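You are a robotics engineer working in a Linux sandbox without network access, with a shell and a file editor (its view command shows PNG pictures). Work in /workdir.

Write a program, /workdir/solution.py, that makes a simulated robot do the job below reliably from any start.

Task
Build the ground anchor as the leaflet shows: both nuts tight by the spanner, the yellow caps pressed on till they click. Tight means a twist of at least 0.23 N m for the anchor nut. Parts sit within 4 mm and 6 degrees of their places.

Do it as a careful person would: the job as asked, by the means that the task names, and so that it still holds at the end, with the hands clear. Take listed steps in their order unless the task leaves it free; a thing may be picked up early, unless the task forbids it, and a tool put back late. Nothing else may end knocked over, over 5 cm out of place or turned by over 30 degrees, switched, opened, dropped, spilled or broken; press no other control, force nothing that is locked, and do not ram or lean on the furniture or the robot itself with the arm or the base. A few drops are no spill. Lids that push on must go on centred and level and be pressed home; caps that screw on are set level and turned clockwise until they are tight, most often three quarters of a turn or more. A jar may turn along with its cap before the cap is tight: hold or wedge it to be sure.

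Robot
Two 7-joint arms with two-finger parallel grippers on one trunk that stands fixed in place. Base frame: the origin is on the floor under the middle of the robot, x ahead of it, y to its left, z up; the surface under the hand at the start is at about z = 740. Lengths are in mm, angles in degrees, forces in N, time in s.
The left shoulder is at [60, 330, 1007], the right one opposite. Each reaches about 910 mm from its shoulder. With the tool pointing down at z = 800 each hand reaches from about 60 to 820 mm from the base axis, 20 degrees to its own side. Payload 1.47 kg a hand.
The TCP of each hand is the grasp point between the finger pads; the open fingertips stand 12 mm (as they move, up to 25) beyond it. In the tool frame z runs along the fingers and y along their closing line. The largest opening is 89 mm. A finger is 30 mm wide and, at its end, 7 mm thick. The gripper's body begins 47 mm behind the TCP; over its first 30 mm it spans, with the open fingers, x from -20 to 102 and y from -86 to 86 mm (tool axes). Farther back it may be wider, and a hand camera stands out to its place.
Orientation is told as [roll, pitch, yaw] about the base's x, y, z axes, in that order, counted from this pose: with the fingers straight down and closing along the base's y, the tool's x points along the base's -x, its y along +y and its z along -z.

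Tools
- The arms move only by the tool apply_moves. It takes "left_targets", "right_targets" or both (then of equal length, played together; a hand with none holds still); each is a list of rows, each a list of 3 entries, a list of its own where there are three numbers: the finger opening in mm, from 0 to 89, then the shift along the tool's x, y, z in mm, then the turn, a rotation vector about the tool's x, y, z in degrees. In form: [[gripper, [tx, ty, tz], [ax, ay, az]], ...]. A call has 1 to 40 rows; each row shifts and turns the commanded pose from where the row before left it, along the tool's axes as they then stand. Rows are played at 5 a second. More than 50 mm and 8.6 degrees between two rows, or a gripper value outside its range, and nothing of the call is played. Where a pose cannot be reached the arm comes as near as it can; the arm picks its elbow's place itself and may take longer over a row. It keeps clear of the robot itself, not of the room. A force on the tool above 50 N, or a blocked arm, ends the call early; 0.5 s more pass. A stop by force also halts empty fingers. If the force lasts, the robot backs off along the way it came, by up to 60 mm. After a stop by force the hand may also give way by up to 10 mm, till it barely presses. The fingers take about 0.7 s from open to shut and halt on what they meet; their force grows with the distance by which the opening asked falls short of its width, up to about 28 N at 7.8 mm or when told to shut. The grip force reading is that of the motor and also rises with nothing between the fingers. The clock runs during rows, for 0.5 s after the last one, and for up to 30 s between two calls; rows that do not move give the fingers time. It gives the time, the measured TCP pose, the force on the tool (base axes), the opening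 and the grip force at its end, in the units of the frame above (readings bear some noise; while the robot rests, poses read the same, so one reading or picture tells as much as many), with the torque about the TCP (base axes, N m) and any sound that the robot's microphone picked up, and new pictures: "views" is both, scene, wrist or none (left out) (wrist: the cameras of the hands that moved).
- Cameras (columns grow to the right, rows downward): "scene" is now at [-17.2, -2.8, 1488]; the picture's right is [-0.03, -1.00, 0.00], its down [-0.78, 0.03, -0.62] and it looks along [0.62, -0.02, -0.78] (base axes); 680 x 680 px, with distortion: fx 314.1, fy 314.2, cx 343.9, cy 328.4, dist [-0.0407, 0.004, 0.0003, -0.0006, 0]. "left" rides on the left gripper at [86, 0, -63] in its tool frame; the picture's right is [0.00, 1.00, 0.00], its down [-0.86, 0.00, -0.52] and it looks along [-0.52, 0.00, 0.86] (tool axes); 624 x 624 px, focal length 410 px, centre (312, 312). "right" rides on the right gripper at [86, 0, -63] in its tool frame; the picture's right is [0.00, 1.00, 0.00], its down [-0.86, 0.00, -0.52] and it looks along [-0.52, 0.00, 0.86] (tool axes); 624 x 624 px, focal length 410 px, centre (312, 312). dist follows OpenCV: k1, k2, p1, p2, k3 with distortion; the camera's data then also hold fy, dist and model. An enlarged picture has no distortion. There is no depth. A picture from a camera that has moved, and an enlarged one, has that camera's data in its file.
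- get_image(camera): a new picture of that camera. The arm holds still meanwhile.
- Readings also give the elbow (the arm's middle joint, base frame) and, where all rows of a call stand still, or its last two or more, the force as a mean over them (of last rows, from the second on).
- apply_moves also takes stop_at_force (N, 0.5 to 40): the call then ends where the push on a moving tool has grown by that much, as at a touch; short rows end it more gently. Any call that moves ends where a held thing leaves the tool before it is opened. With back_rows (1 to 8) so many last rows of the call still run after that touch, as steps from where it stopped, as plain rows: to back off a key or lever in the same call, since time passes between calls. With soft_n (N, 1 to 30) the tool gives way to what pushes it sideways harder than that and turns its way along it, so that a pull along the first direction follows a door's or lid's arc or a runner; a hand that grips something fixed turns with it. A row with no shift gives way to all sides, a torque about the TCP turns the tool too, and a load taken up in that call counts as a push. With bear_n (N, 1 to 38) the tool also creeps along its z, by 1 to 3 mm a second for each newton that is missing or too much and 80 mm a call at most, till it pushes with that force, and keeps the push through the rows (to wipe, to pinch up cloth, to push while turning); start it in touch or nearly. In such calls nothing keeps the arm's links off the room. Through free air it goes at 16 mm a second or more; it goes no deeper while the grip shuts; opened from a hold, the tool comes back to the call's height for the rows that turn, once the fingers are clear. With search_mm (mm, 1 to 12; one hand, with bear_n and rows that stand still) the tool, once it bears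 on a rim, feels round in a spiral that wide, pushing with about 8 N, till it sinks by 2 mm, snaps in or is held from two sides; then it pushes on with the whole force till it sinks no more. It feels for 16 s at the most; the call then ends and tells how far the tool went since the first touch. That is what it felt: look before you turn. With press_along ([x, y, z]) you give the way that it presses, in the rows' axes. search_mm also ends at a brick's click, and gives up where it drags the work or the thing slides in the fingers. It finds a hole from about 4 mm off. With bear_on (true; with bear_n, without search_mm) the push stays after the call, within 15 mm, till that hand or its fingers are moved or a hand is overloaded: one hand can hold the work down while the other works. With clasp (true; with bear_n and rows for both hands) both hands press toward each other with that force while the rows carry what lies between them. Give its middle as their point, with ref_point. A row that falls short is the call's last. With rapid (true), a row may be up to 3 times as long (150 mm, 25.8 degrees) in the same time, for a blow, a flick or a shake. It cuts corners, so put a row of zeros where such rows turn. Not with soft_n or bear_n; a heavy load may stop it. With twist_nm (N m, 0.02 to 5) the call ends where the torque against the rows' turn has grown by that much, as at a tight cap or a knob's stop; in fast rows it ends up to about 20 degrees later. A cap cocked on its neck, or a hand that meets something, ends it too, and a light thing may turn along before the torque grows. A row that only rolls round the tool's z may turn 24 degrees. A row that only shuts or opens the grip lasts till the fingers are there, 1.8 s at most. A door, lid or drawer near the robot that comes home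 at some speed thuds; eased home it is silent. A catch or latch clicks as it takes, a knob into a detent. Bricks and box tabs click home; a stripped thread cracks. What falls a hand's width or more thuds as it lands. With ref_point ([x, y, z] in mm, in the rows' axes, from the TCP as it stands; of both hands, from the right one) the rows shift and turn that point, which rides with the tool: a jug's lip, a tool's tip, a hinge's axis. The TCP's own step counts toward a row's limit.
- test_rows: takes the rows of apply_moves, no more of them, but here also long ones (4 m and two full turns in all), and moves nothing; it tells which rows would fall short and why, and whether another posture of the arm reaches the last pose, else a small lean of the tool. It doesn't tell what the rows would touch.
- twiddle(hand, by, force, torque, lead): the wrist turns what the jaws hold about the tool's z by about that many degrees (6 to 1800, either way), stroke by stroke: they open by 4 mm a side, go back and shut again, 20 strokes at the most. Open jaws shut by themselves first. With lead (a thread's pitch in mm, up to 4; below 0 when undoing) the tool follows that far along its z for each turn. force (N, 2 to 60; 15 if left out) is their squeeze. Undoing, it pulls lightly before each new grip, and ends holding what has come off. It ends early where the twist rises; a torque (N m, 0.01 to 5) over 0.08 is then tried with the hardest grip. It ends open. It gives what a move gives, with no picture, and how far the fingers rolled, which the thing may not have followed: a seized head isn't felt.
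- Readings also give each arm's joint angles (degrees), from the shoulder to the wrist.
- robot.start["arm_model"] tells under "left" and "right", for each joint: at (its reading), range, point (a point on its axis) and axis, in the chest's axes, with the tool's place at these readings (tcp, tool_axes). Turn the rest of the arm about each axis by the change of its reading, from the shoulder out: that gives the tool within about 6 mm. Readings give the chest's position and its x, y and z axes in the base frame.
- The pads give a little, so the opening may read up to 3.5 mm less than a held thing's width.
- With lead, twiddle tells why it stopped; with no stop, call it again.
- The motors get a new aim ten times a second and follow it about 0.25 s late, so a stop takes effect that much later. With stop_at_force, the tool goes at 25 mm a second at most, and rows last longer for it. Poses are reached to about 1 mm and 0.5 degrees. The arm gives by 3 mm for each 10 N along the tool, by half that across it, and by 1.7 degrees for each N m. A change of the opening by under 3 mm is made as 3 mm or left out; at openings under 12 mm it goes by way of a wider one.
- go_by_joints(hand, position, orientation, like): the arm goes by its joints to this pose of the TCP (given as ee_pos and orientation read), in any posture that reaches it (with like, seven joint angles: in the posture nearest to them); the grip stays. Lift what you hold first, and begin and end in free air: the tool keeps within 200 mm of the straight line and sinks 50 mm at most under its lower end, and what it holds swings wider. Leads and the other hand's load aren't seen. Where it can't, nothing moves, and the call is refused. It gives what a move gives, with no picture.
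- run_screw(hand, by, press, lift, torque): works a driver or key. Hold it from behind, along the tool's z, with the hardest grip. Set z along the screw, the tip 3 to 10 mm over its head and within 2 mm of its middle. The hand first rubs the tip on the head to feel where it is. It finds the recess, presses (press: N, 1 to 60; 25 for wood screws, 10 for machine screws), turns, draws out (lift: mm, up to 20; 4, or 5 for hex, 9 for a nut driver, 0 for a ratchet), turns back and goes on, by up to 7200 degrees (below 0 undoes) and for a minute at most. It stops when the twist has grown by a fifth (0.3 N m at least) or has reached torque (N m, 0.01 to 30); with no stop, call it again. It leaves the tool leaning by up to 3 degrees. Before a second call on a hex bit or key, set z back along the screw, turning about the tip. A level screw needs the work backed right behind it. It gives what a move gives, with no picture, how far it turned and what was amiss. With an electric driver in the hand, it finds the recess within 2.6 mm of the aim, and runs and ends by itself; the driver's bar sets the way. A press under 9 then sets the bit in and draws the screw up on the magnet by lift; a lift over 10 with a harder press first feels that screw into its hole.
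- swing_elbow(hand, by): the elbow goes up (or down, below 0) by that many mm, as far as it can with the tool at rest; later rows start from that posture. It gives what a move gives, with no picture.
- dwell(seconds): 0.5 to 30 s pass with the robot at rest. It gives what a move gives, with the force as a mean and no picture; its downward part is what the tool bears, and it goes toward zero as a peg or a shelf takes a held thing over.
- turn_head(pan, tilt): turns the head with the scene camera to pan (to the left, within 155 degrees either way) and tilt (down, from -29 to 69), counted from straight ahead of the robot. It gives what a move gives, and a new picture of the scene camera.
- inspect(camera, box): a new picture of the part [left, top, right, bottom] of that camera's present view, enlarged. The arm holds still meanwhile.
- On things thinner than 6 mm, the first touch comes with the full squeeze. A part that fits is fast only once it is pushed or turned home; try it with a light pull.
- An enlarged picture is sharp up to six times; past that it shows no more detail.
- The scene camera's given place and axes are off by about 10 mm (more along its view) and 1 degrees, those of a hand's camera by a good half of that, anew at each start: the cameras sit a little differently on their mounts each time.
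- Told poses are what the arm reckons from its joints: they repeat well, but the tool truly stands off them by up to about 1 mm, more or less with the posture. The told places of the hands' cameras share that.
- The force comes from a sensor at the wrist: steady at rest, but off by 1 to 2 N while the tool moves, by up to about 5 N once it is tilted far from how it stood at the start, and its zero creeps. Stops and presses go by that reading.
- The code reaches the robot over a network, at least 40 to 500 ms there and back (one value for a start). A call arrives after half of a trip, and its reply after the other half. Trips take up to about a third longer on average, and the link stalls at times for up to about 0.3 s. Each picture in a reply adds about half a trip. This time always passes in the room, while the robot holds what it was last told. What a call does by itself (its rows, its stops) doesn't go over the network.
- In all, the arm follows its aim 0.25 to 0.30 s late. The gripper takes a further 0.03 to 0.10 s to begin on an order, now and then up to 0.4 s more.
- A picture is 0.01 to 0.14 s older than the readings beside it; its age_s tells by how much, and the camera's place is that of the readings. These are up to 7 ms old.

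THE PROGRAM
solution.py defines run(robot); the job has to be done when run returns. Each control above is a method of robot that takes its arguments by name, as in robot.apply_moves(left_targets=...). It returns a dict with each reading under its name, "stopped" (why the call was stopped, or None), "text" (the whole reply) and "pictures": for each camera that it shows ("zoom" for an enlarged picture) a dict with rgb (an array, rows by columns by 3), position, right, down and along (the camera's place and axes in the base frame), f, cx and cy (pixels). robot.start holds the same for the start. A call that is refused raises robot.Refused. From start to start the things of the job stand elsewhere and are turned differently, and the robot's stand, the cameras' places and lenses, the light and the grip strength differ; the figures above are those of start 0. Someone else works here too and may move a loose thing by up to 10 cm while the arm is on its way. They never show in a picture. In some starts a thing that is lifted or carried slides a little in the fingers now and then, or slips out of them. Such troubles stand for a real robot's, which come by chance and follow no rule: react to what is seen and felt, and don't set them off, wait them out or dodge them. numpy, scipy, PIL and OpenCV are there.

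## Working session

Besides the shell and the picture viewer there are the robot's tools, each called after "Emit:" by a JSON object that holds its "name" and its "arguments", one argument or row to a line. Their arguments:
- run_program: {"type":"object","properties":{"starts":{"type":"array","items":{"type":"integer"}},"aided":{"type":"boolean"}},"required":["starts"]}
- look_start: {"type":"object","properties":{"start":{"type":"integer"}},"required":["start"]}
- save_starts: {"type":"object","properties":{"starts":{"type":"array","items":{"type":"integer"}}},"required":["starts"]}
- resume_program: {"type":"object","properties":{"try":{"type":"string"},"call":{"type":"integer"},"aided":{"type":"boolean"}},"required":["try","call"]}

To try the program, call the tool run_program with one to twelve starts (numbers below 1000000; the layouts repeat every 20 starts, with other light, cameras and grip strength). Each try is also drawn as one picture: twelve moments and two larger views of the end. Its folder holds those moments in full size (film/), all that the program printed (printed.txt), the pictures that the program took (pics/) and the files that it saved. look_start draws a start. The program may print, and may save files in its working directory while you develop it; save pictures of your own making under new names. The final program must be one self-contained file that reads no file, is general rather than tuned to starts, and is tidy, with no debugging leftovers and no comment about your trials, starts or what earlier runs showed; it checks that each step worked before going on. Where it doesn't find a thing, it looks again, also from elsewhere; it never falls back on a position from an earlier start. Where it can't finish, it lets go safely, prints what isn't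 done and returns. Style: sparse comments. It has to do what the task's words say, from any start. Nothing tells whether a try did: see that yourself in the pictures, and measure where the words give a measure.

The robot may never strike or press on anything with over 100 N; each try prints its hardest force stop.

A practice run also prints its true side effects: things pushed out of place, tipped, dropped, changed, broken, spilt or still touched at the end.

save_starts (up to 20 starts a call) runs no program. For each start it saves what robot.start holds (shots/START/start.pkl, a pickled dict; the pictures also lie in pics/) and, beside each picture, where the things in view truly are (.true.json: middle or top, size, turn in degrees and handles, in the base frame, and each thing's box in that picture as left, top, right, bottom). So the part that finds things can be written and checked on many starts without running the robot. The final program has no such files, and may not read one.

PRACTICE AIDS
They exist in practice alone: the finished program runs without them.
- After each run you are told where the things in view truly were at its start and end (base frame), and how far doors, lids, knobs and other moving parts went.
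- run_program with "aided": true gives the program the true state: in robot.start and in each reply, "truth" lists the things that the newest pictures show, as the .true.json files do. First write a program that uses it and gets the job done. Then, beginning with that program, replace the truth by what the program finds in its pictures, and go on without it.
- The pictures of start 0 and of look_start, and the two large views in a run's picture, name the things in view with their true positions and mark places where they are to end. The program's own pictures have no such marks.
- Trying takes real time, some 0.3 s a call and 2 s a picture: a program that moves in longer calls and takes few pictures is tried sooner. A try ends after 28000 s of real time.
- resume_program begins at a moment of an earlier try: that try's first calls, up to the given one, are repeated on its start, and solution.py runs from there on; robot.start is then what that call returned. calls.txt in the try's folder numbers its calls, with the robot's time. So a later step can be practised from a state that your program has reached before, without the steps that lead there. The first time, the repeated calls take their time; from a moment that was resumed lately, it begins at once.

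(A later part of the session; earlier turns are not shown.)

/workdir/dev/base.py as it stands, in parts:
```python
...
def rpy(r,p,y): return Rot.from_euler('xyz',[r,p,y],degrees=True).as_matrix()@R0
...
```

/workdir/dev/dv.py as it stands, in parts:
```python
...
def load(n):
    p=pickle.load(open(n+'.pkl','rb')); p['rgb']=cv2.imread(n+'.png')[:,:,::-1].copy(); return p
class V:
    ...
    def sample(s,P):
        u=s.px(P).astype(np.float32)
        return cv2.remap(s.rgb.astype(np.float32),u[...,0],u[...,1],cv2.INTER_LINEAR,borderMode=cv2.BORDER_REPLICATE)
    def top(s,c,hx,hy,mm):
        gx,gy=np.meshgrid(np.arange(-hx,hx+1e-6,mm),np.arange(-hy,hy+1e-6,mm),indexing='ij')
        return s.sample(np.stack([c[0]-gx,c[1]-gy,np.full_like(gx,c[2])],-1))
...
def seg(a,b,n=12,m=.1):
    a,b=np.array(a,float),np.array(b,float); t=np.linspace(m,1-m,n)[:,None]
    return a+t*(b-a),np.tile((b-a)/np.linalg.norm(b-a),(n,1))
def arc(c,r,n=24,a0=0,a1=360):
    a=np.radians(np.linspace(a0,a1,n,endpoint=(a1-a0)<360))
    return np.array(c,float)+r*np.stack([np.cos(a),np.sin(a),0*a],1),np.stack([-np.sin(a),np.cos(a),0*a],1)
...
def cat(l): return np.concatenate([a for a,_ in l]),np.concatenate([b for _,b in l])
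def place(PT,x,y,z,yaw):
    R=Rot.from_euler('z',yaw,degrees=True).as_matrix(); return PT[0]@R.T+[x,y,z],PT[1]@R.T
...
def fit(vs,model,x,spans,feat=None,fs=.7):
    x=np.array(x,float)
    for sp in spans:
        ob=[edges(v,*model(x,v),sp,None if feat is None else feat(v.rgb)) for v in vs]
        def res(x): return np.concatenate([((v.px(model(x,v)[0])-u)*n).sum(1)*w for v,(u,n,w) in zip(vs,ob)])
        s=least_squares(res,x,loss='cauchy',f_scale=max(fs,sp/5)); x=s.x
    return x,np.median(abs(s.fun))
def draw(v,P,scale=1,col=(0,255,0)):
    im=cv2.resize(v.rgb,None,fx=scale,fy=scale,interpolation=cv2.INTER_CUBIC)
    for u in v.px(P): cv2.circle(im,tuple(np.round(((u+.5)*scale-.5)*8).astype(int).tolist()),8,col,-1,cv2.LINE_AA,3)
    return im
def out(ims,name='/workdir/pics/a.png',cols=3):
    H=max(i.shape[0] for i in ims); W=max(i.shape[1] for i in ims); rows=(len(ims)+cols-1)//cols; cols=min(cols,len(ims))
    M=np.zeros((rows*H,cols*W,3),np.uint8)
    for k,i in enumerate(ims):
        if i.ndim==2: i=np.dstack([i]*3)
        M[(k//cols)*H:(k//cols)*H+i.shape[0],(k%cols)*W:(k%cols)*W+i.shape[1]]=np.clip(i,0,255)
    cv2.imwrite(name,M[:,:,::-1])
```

```bash
cd /workdir; cut -c1-210 $(ls -d runs/* | tail -1)/printed.txt
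```

```text
g89 t 12.7 [285.6, 239.9, 763.5] [0.0, -0.1, -0.3] F [-0.2, -0.3, 0.7] T [0.04, -0.03, -0.01] w 88.7 0.2 stop stopped in row 29 (left hand): the force on the tool changed by as much as was asked; the commanded 
    t 13.9 [285.6, 239.9, 763.5] [-0.1, -0.1, -0.3] F [-0.2, -0.4, 0.6] T [0.05, -0.03, -0.01] w 88.7 0.1 stop None []
g76 t 20.9 [284.9, 240.0, 768.3] [-0.1, 0.1, 0.2] F [0.2, -0.5, 0.8] T [0.04, -0.03, -0.02] w 76.0 0.0 stop stopped in row 23 (left hand): the force on the tool changed by as much as was asked; the commanded po
    t 22.2 [284.9, 240.1, 768.2] [-0.1, 0.1, 0.2] F [0.7, -0.5, 0.9] T [0.04, 0.01, -0.03] w 76.0 0.0 stop None []
g60 t 28.6 [285.0, 240.1, 772.5] [-0.1, 0.1, -0.3] F [-0.1, -0.1, 0.4] T [0.02, -0.02, -0.02] w 60.0 0.1 stop stopped in row 20 (left hand): the force on the tool changed by as much as was asked; the commanded 
    t 29.9 [285.0, 240.1, 772.5] [-0.1, 0.1, -0.3] F [0.1, -0.1, 0.5] T [0.02, -0.01, -0.02] w 60.0 0.0 stop None []
g47 t 35.8 [285.4, 239.9, 774.7] [0.0, 0.2, 0.1] F [-0.2, 0.3, 1.2] T [-0.03, 0.0, 0.0] w 46.7 0.0 stop stopped in row 18 (left hand): the force on the tool changed by as much as was asked; the commanded pose n
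    t 37.1 [285.4, 239.9, 774.7] [0.0, 0.2, 0.1] F [-0.1, 0.2, 1.0] T [-0.01, 0.01, 0.0] w 46.7 0.0 stop None []
g34 t 42.8 [284.9, 240.1, 776.0] [0.1, -0.1, 0.0] F [-0.3, -0.1, 0.4] T [0.0, -0.03, -0.01] w 34.0 0.2 stop stopped in row 16 (left hand): the force on the tool changed by as much as was asked; the commanded po
    t 44.0 [284.9, 240.1, 776.0] [0.1, -0.1, 0.0] F [0.0, 0.1, 0.5] T [-0.02, 0.0, -0.01] w 34.0 0.1 stop None []
g26 t 49.5 [284.6, 239.7, 776.2] [0.1, -0.1, 0.0] F [-0.6, 0.0, 0.6] T [0.01, -0.1, 0.0] w 26.0 0.0 stop stopped in row 16 (left hand): the force on the tool changed by as much as was asked; the commanded pose 
    t 50.9 [284.8, 239.6, 776.3] [0.1, -0.1, 0.0] F [-0.3, -0.1, 0.4] T [0.02, -0.04, 0.0] w 26.0 0.1 stop None []
g17 t 56.5 [285.1, 240.1, 776.4] [0.0, 0.2, 0.1] F [-0.6, 0.0, 1.3] T [0.0, -0.04, -0.01] w 16.7 0.0 stop stopped in row 16 (left hand): the force on the tool changed by as much as was asked; the commanded pose
    t 57.7 [285.2, 240.1, 776.4] [0.0, 0.2, 0.1] F [-0.3, 0.0, 0.7] T [-0.01, -0.05, 0.0] w 16.7 0.1 stop None []
g12 t 63.5 [284.6, 240.1, 776.3] [0.0, -0.1, -0.2] F [-0.2, -0.1, 0.9] T [0.04, 0.02, 0.0] w 12.0 0.0 stop stopped in row 17 (left hand): the force on the tool changed by as much as was asked; the commanded pos
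    t 64.7 [284.8, 240.1, 776.3] [-0.1, -0.1, -0.2] F [0.3, -0.1, 0.5] T [0.01, 0.04, 0.0] w 12.0 0.1 stop None []
g0 t 70.5 [285.3, 239.8, 775.6] [0.0, -0.1, 0.3] F [0.0, -0.1, 0.4] T [0.02, 0.0, 0.0] w 0.0 22.7 stop stopped in row 17 (left hand): the force on the tool changed by as much as was asked; the commanded pose no
    t 71.7 [285.3, 239.8, 775.5] [0.0, -0.1, 0.3] F [-0.2, 0.0, 0.2] T [0.0, -0.03, -0.01] w 0.0 22.6 stop None []
 t 153.4 [365.1, -191.6, 1065.1] [6.9, -38.6, 71.1] F [0.1, 0.8, 0.1] T [-0.08, 0.0, -0.01] w 88.7 0.0 stop None ['right hand out of reach, approached as far as the arm can: row 8 (row 8: joint 2, 7 at its end 
```

```bash
cd /workdir/runs/005_start2; cat > /tmp/a.py <<'EOF'
import sys; sys.path.insert(0,'/workdir/dev')
from dv import *
HL=np.array([-3.1,-0.2,3.01,0.31,-0.09,-0.02]); HR=np.array([-0.88,6.26,-6.34,0.44,0.34,0.1])
def Rr(n): return V(load(n),HR,'tcp','right')
ims=[]
for g in (89,55,34):
    v=Rr(f'fg{g}'); l=pickle.load(open(f'fg{g}.last','rb')); p=np.array(l['left_ee_pos']); R=rpy(*l['left_orientation'])
    mm=.35; Y,Z=np.meshgrid(np.arange(-100,100,mm),np.arange(-110,40,mm))
    im=v.sample(p+np.stack([0*Y+12,Y,Z],-1)@R.T); im=(255*(im/255)**.5).astype(np.uint8); o=im.copy()
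    for k in range(-100,101,10):
        x=int((k+100)/mm); y=int((k+110)/mm)
        cv2.line(o,(x,0),(x,999),(0,255,0) if k else (255,0,0)); cv2.line(o,(0,y),(999,y),(0,255,0) if k else (255,0,0))
    ims.append(cv2.addWeighted(im,.7,o,.3,0))
ims+=[cv2.resize(load(n)['rgb'],(429,429),interpolation=cv2.INTER_AREA) for n in('jaw0','jaw4','cap2')]
out(ims)
EOF
python3 /tmp/a.py
```

```text
(no output)
```

View /workdir/pics/a.png

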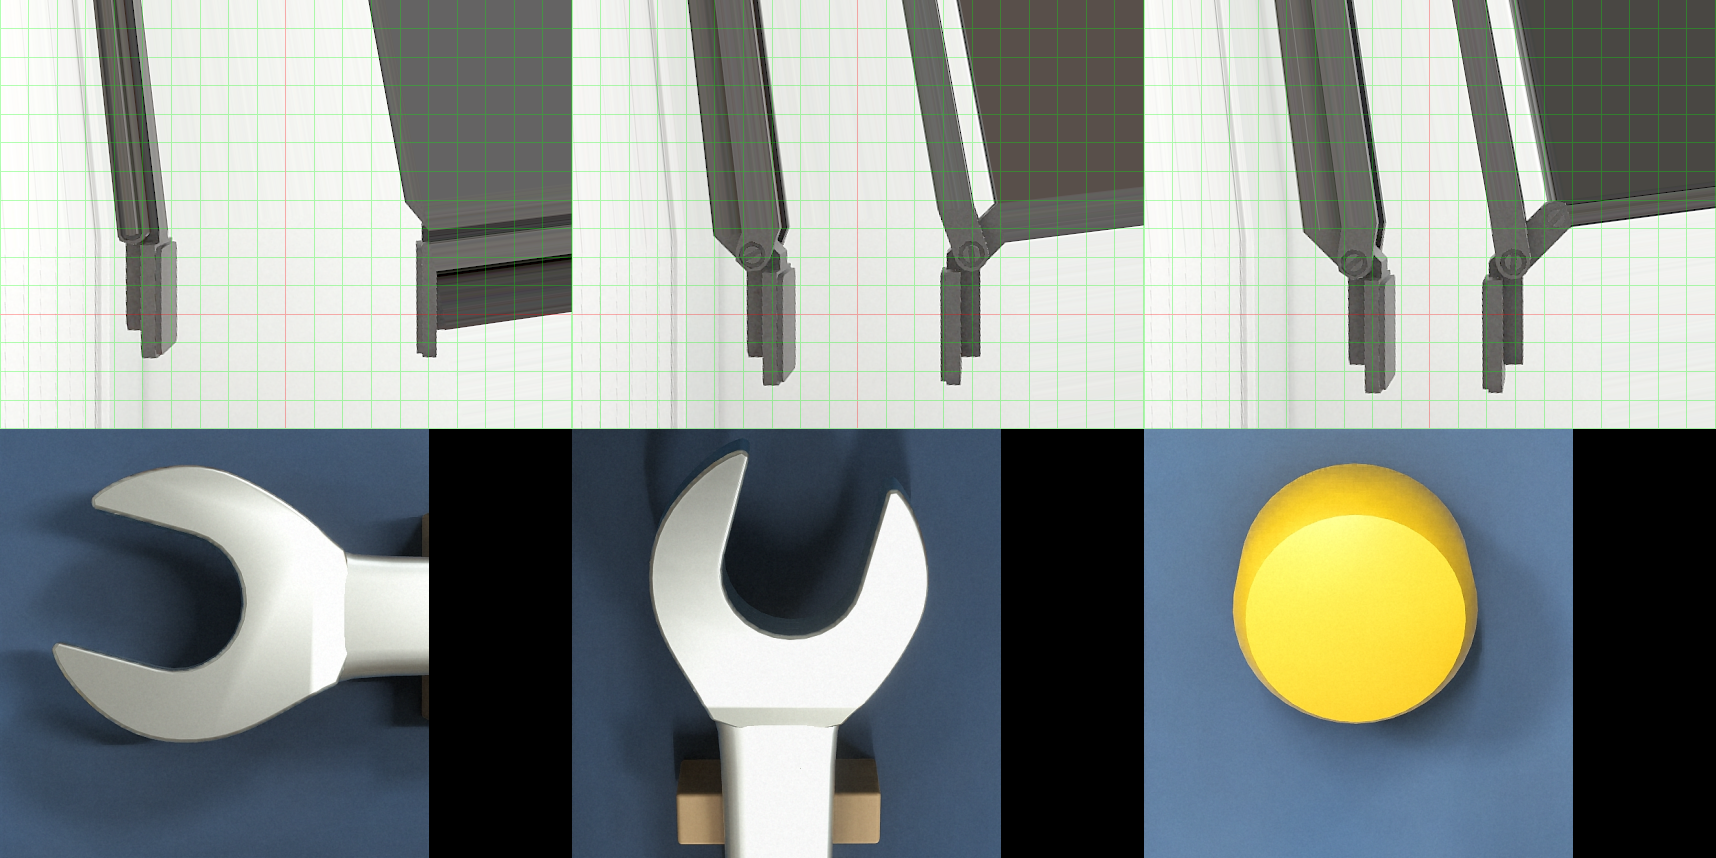

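```bash
cd /workdir/runs/005_start2; cat > /tmp/a.py <<'EOF'
import sys; sys.path.insert(0,'/workdir/dev')
from dv import *
HL=np.array([-3.1,-0.2,3.01,0.31,-0.09,-0.02]); HR=np.array([-0.88,6.26,-6.34,0.44,0.34,0.1])
def Rr(n): return V(load(n),HR,'tcp','right')
def L(n): return V(load(n),HL,'tcp','left')
def F(name,m,x,sp=(10,6,3,2),vs=None,**k):
    x,e=fit(vs,m,x,sp,**k); print(name,x,e.round(2)); return x
# ring
def path(a,leg,r,n=60):
    P=[];
    l=[seg([0,-a+r,0],[0,a-r,0],12,0.02),arc([-r,a-r,0],r,3,20,70),arc([-leg,0,0],a,30,90,270),arc([-r,-a+r,0],r,3,290,340)]
    return cat(l)
def ring(x,v):
    P,T=path(x[6],x[7],x[8]); R=Rot.from_euler('xyz',x[3:6],degrees=True).as_matrix(); P=P@R.T+x[:3]; T=T@R.T
    n=np.cross(T,P-v.pos); n/=np.linalg.norm(n,axis=1)[:,None]
    return np.r_[P+x[9]*n,P-x[9]*n],np.r_[T,T]
red=lambda im:(im[...,0].astype(float)-im[...,2])/(im.sum(2)+20.)*300
vs=[L(f'ring{k}') for k in range(4)]
x=F('ring',ring,[467,167,758,0,5,-72,46,18,6,6],(30,20,10,6,3,3),vs,feat=red)
ims=[draw(vs[1],ring(x,vs[1])[0])]
# cap
vs=[Rr(f'cap{k}') for k in range(5)]
for v in vs: F('cap',lambda x,v:arc([x[0],x[1],768],x[2]),[339,-215.5,11.3],(25,10,5,3),vs=[v])
x=F('cap',lambda x,v:arc(x[:3],x[3]),[339,-215.5,767,11.3],(25,10,5,3),vs=vs)
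# jaw
def jaw(x,v):
    w=x[4]/2
    return place(cat([seg([1,w,0],[14,w,0],10),seg([1,-w,0],[14,-w,0],10),arc([x[5],0,0],x[6],14,120,240)]),*x[:4])
vs=[Rr(f'jaw{k}') for k in range(5)]
for v in vs: F('jaw',lambda x,v:jaw(np.r_[x[:2],767.5,x[2:4],0,x[4]],v),[279.6,-86,-105,17.4,8.8],(20,10,5,3,2),vs=[v])
x=F('jaw',lambda x,v:jaw(np.r_[x[:5],0,x[5]],v),[279.6,-86,767.5,-105,17.4,8.8],(20,10,5,3,2),vs=vs)
v=vs[0]
x=F('jaw',lambda x,v:jaw(np.r_[x[:2],767.5,x[2:4],0,x[4]],v),[279.6,-86,-105,17.4,8.8],(20,10,5,3,2),vs=[v])
# outline in jaw frame: u along shank toward jaw (-y), w = +x
mm=.1
def outline(v,c,hx,hy,mm):
    im=v.top(c,hx,hy,mm); f=(im[...,0]-im[...,2])/(im.sum(2)+20); m=(cv2.GaussianBlur(f,(0,0),1)>-.08).astype(np.uint8)
    cs=cv2.findContours(m,cv2.RETR_EXTERNAL,cv2.CHAIN_APPROX_NONE)[0]; cc=max(cs,key=cv2.contourArea)
    cc=cv2.approxPolyDP(cc,.15/mm,True)[:,0]
    X=c[0]+hx-cc[:,1]*mm; Y=c[1]+hy-cc[:,0]*mm
    return np.stack([-(Y-x[1]),X-x[0]],1),im
o,im=outline(v,[x[0],x[1]+4,767.5],22,24,.08); print(o.round(1).tolist()); ims.append(im)
o,im=outline(Rr('span0'),[x[0],x[1]+74,767.5],25,94,.3); print(o.round(1).tolist()); ims.append(np.vstack([im,Rr('span1').top([x[0],x[1]+74,767.5],25,94,.3),Rr('span3').top([x[0],x[1]+74,767.5],25,94,.3)]))
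out(ims)
EOF
python3 /tmp/a.py
```

```text
ring [467.61 166.61 758.27   3.15   7.47 -71.48  46.9   17.5   13.85   5.85] 0.82
cap [ 339.24 -215.08   11.94] 0.81
cap [ 338.34 -215.78   11.25] 0.15
cap [ 339.22 -214.98   11.28] 0.13
cap [ 339.98 -215.57   11.29] 0.24
cap [ 339.27 -216.     11.3 ] 0.18
cap [ 339.25 -215.52  766.52   11.39] 0.63
jaw [ 279.65  -84.7  -105.14   17.94    8.98] 0.14
jaw [ 279.66  -84.63 -104.96   17.23    8.68] 0.13
jaw [ 279.73  -84.27 -104.45   17.37    8.66] 0.34
jaw [ 279.67  -84.55 -104.88   17.29    8.69] 0.14
jaw [ 279.31  -83.93 -105.14   17.98    8.98] 0.14
jaw [ 279.77  -84.26  767.49 -104.9    17.28    8.52] 0.67
jaw [ 279.65  -84.7  -105.14   17.94    8.98] 0.14
[[-28.0, 9.4], [-28.0, -5.4], [-23.7, -5.6], [-22.0, -5.9], [-17.0, -10.5], [-14.1, -12.5], [-9.0, -15.3], [-5.2, -16.6], [-3.5, -16.8], [-0.5, -16.8], [1.8, -16.5], [6.0, -15.2], [8.7, -13.8], [9.8, -12.8], [10.0, -12.2], [9.5, -11.4], [-1.9, -8.4], [-4.2, -7.6], [-6.2, -6.2], [-7.6, -4.6], [-8.7, -2.1], [-9.0, 0.8], [-8.7, 1.4], [-8.7, 2.5], [-7.6, 5.0], [-5.4, 7.2], [-2.7, 8.6], [0.6, 8.7], [2.4, 8.5], [3.8, 7.9], [13.4, 5.4], [14.3, 5.4], [14.8, 5.8], [15.0, 6.4], [14.4, 7.9], [13.4, 9.7], [12.1, 11.4], [9.4, 14.0], [6.2, 16.1], [3.8, 17.1], [0.8, 17.8], [-3.0, 18.0], [-6.9, 17.4], [-9.8, 16.3], [-19.2, 11.4], [-20.8, 10.7], [-21.3, 10.2], [-23.0, 9.8]]
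[[14.4, 7.0], [13.5, 8.2], [13.5, 8.8], [12.9, 9.4], [12.9, 9.7], [11.7, 10.9], [11.7, 11.2], [8.4, 14.5], [8.1, 14.5], [6.3, 16.0], [5.1, 16.6], [4.5, 16.6], [2.7, 17.5], [-0.3, 17.8], [-0.6, 18.1], [-3.3, 18.1], [-3.6, 17.8], [-5.1, 17.8], [-5.4, 17.5], [-6.6, 17.5], [-7.8, 16.9], [-9.6, 16.6], [-15.0, 13.9], [-15.6, 13.3], [-16.2, 13.3], [-16.8, 12.7], [-19.8, 11.2], [-20.7, 11.2], [-23.1, 10.0], [-24.6, 10.0], [-24.9, 9.7], [-29.4, 9.7], [-29.7, 9.4], [-30.6, 9.4], [-30.9, 9.1], [-33.3, 9.1], [-34.2, 9.7], [-34.2, 10.0], [-33.3, 10.9], [-33.3, 11.2], [-33.9, 12.1], [-33.9, 13.6], [-34.2, 13.9], [-34.2, 14.5], [-35.1, 15.7], [-35.7, 16.0], [-42.3, 16.0], [-42.6, 15.7], [-43.8, 15.4], [-44.7, 14.2], [-44.7, 9.7], [-45.6, 9.1], [-52.2, 9.1], [-52.5, 8.8], [-54.0, 8.8], [-54.3, 8.5], [-56.1, 8.5], [-56.4, 8.8], [-56.7, 8.5], [-57.3, 8.5], [-57.6, 8.8], [-60.3, 8.8], [-60.6, 9.1], [-62.7, 9.1], [-63.0, 8.8], [-64.8, 8.8], [-65.1, 8.5], [-78.6, 8.8], [-78.9, 8.5], [-85.2, 8.5], [-85.5, 8.2], [-85.8, 8.5], [-97.2, 8.5], [-97.5, 8.8], [-103.8, 8.8], [-104.1, 9.1], [-104.7, 9.1], [-105.3, 9.7], [-105.3, 10.3], [-106.2, 11.5], [-106.2, 12.1], [-106.8, 13.3], [-107.1, 13.3], [-107.4, 13.9], [-108.0, 14.2], [-108.6, 15.1], [-109.8, 15.4], [-110.1, 15.7], [-110.7, 15.7], [-111.0, 16.0], [-117.6, 16.0], [-118.2, 15.7], [-118.8, 14.8], [-118.8, 11.8], [-119.1, 11.5], [-119.1, 10.9], [-120.0, 10.0], [-120.9, 10.6], [-121.5, 10.6], [-122.4, 11.5], [-123.3, 11.8], [-124.8, 13.0], [-125.4, 13.0], [-125.7, 13.3], [-126.0, 13.0], [-126.6, 13.0], [-127.5, 13.9], [-129.0, 13.3], [-130.2, 12.1], [-130.5, 11.2], [-129.9, 10.3], [-130.2, 10.0], [-130.8, 10.0], [-131.4, 10.3], [-134.4, 13.0], [-134.7, 13.0], [-136.2, 14.2], [-137.1, 14.5], [-137.7, 15.1], [-138.6, 15.4], [-139.2, 16.0], [-141.0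, 16.9], [-142.8, 17.2], [-143.1, 17.5], [-144.6, 17.5], [-144.9, 17.8], [-147.3, 17.8], [-147.6, 17.5], [-149.7, 17.5], [-150.0, 17.2], [-150.9, 17.2], [-151.2, 16.9], [-151.8, 16.9], [-152.7, 16.3], [-153.9, 16.0], [-154.5, 15.4], [-155.7, 14.8], [-156.0, 14.2], [-156.0, 13.3], [-153.6, 12.1], [-151.8, 11.8], [-151.5, 11.5], [-150.6, 11.5], [-150.3, 11.2], [-149.7, 11.2], [-149.4, 10.9], [-147.0, 10.3], [-144.9, 9.1], [-143.1, 7.3], [-143.1, 6.7], [-142.2, 5.5], [-142.2, 4.3], [-141.9, 4.0], [-141.9, 3.4], [-143.1, 1.0], [-143.7, 0.4], [-144.6, 0.1], [-145.5, -1.1], [-147.9, -1.4], [-148.5, -2.0], [-149.1, -2.0], [-149.4, -2.3], [-152.1, -2.3], [-152.4, -2.0], [-153.6, -2.0], [-153.9, -1.7], [-154.8, -1.7], [-155.1, -1.4], [-156.0, -1.4], [-156.3, -1.1], [-157.5, -1.1], [-157.8, -0.8], [-159.6, -0.8], [-160.2, -1.1], [-160.2, -2.6], [-159.0, -5.0], [-155.1, -8.9], [-154.8, -8.9], [-153.9, -9.8], [-152.7, -10.4], [-152.1, -10.4], [-150.6, -11.3], [-149.4, -11.3], [-149.1, -11.6], [-143.7, -11.6], [-143.4, -11.3], [-142.5, -11.3], [-141.3, -10.7], [-140.4, -10.7], [-138.3, -9.5], [-137.7, -9.5], [-135.9, -8.6], [-135.3, -8.0], [-133.8, -7.4], [-132.3, -6.2], [-129.9, -5.0], [-128.7, -5.0], [-128.4, -4.7], [-125.4, -4.7], [-125.1, -4.4], [-123.0, -4.4], [-122.7, -4.1], [-122.1, -4.1], [-121.8, -4.4], [-120.0, -4.4], [-119.1, -5.0], [-118.8, -5.6], [-118.8, -11.0], [-118.2, -11.9], [-111.0, -11.9], [-108.9, -10.7], [-108.3, -8.3], [-106.8, -6.8], [-106.8, -6.5], [-105.3, -4.7], [-104.7, -4.4], [-102.9, -4.4], [-102.6, -4.1], [-101.1, -4.1], [-100.8, -4.4], [-80.1, -4.4], [-79.8, -4.7], [-74.1, -4.7], [-73.8, -4.4], [-64.5, -4.4], [-64.2, -4.7], [-61.2, -4.7], [-60.9, -5.0], [-60.3, -5.0], [-60.0, -4.7], [-57.6, -4.7], [-57.3, -5.0], [-54.9, -5.0], [-54.6, -4.7], [-53.4, -4.7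], [-53.1, -5.0], [-46.2, -5.0], [-45.9, -5.3], [-45.0, -5.3], [-44.7, -5.6], [-44.7, -9.5], [-44.4, -9.8], [-44.4, -10.7], [-43.8, -11.3], [-42.6, -11.6], [-42.3, -11.9], [-36.0, -11.9], [-35.4, -11.6], [-34.8, -11.0], [-34.8, -6.2], [-33.9, -5.3], [-29.4, -5.3], [-29.1, -5.6], [-25.2, -5.6], [-24.9, -5.9], [-23.7, -5.9], [-22.5, -7.1], [-20.7, -8.0], [-19.2, -9.5], [-18.6, -9.5], [-17.7, -10.4], [-17.4, -10.4], [-12.3, -14.0], [-11.1, -14.6], [-10.5, -14.6], [-8.1, -16.1], [-7.5, -16.1], [-7.2, -16.4], [-5.1, -16.4], [-4.8, -16.7], [1.2, -16.7], [2.4, -16.1], [4.5, -15.8], [5.4, -15.2], [6.0, -15.2], [7.2, -14.6], [7.8, -14.0], [8.7, -13.7], [9.6, -12.8], [9.6, -11.9], [8.4, -11.0], [7.5, -11.0], [6.3, -10.4], [5.4, -10.4], [5.1, -10.1], [3.9, -10.1], [3.6, -9.8], [1.5, -9.5], [1.2, -9.2], [0.6, -9.2], [-0.6, -8.6], [-1.5, -8.6], [-1.8, -8.3], [-4.2, -7.7], [-6.0, -6.8], [-7.5, -5.0], [-8.4, -3.2], [-8.4, -2.3], [-8.7, -2.0], [-8.7, -1.1], [-9.0, -0.8], [-9.0, 1.9], [-8.4, 2.8], [-8.4, 3.7], [-8.1, 4.3], [-7.5, 4.9], [-7.5, 5.2], [-5.4, 7.3], [-3.0, 8.5], [2.1, 8.5], [2.4, 8.2], [3.6, 8.2], [4.8, 7.6], [6.9, 7.3], [7.2, 7.0], [7.8, 7.0], [8.1, 6.7], [8.7, 6.7], [9.0, 6.4], [9.6, 6.4], [10.8, 5.8], [12.6, 5.8], [12.9, 5.5], [14.1, 5.5], [14.4, 5.8]]
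```

View /workdir/pics/a.png

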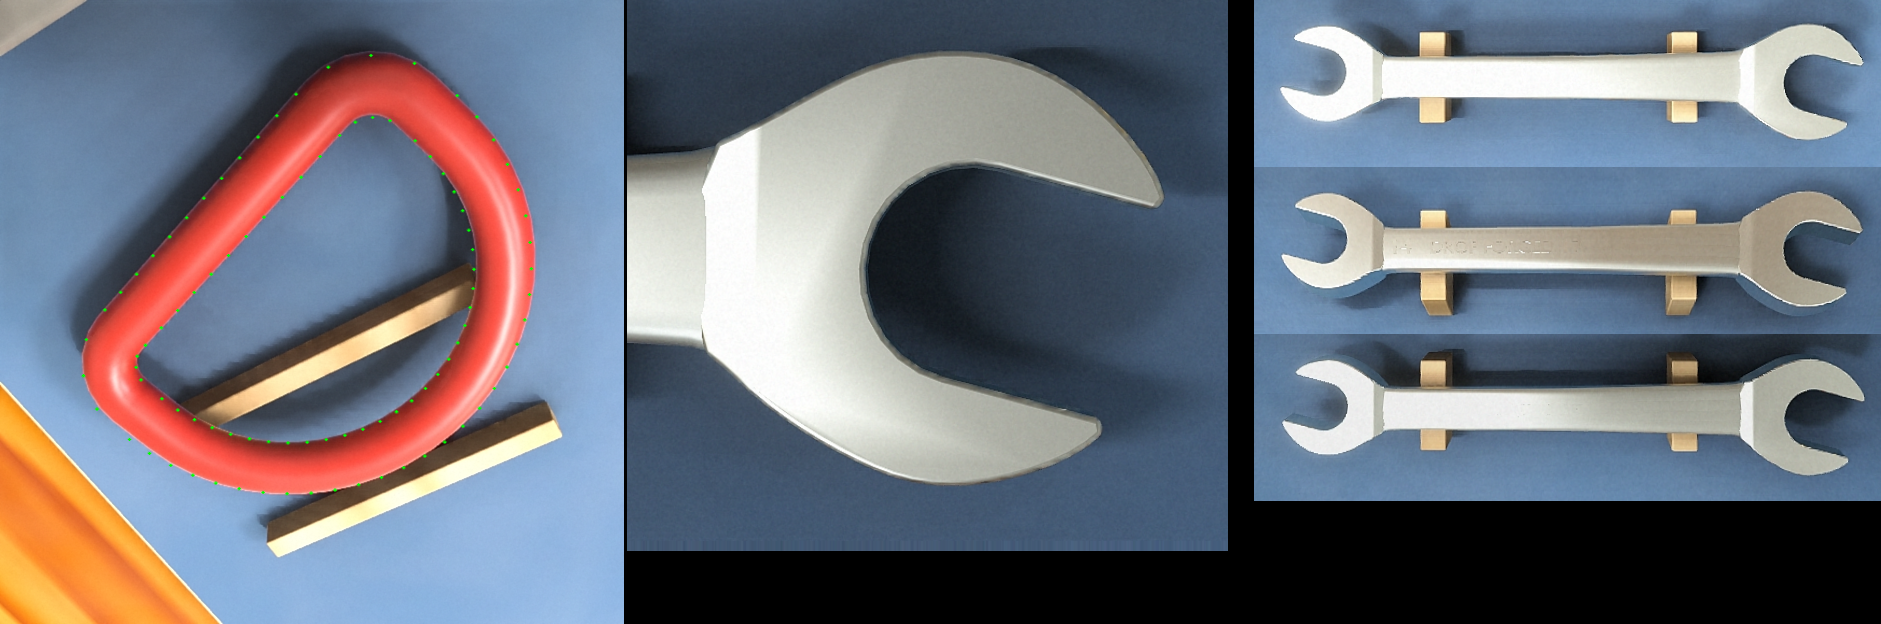

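```bash
cd /workdir/runs/005_start2; cat > /tmp/a.py <<'EOF'
import sys; sys.path.insert(0,'/workdir/dev')
from dv import *
HL=np.array([-3.1,-0.2,3.01,0.31,-0.09,-0.02])
def L(n): return V(load(n),HL,'tcp','left')
def F(name,m,x,sp=(10,6,3,2),vs=None,**k):
    x,e=fit(vs,m,x,sp,**k); print(name,x,e.round(2)); return x
def path(a,leg,r,b,y0):
    t=np.radians(np.linspace(95,265,36)); P=np.stack([-leg+b*np.cos(t),a*np.sin(t),0*t],1); T=np.stack([-b*np.sin(t),a*np.cos(t),0*t],1); T/=np.linalg.norm(T,axis=1)[:,None]
    return cat([seg([0,-y0+r,0],[0,y0-r,0],14,0.02),arc([-r,y0-r,0],r,3,20,70),(P,T),arc([-r,-y0+r,0],r,3,290,340)])
def ring(x,v):
    P,T=path(*x[6:10],x[11]); R=Rot.from_euler('xyz',x[3:6],degrees=True).as_matrix(); P=P@R.T+x[:3]; T=T@R.T
    n=np.cross(T,P-v.pos); n/=np.linalg.norm(n,axis=1)[:,None]
    return np.r_[P+x[10]*n,P-x[10]*n],np.r_[T,T]
red=lambda im:(im[...,0].astype(float)-im[...,2])/(im.sum(2)+20.)*300
vs=[L(f'ring{k}') for k in range(4)]
for feat in(red,None):
    x=F('ring',ring,[467.6,166.6,758,3,7,-71.5,47,12,12,52,6,47],(10,6,3,3,2),vs,feat=feat)
out([draw(v,ring(x,v)[0]) for v in vs[:2]])
EOF
python3 /tmp/a.py
```

```text
ring [467.55 166.61 758.23   2.93   7.36 -71.52  45.99  21.85  12.08  42.26   5.87  45.88] 0.51
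ring [467.59 166.48 758.03   2.95   7.61 -71.43  46.05  22.55  12.35  41.62   6.04  45.97] 0.52
```

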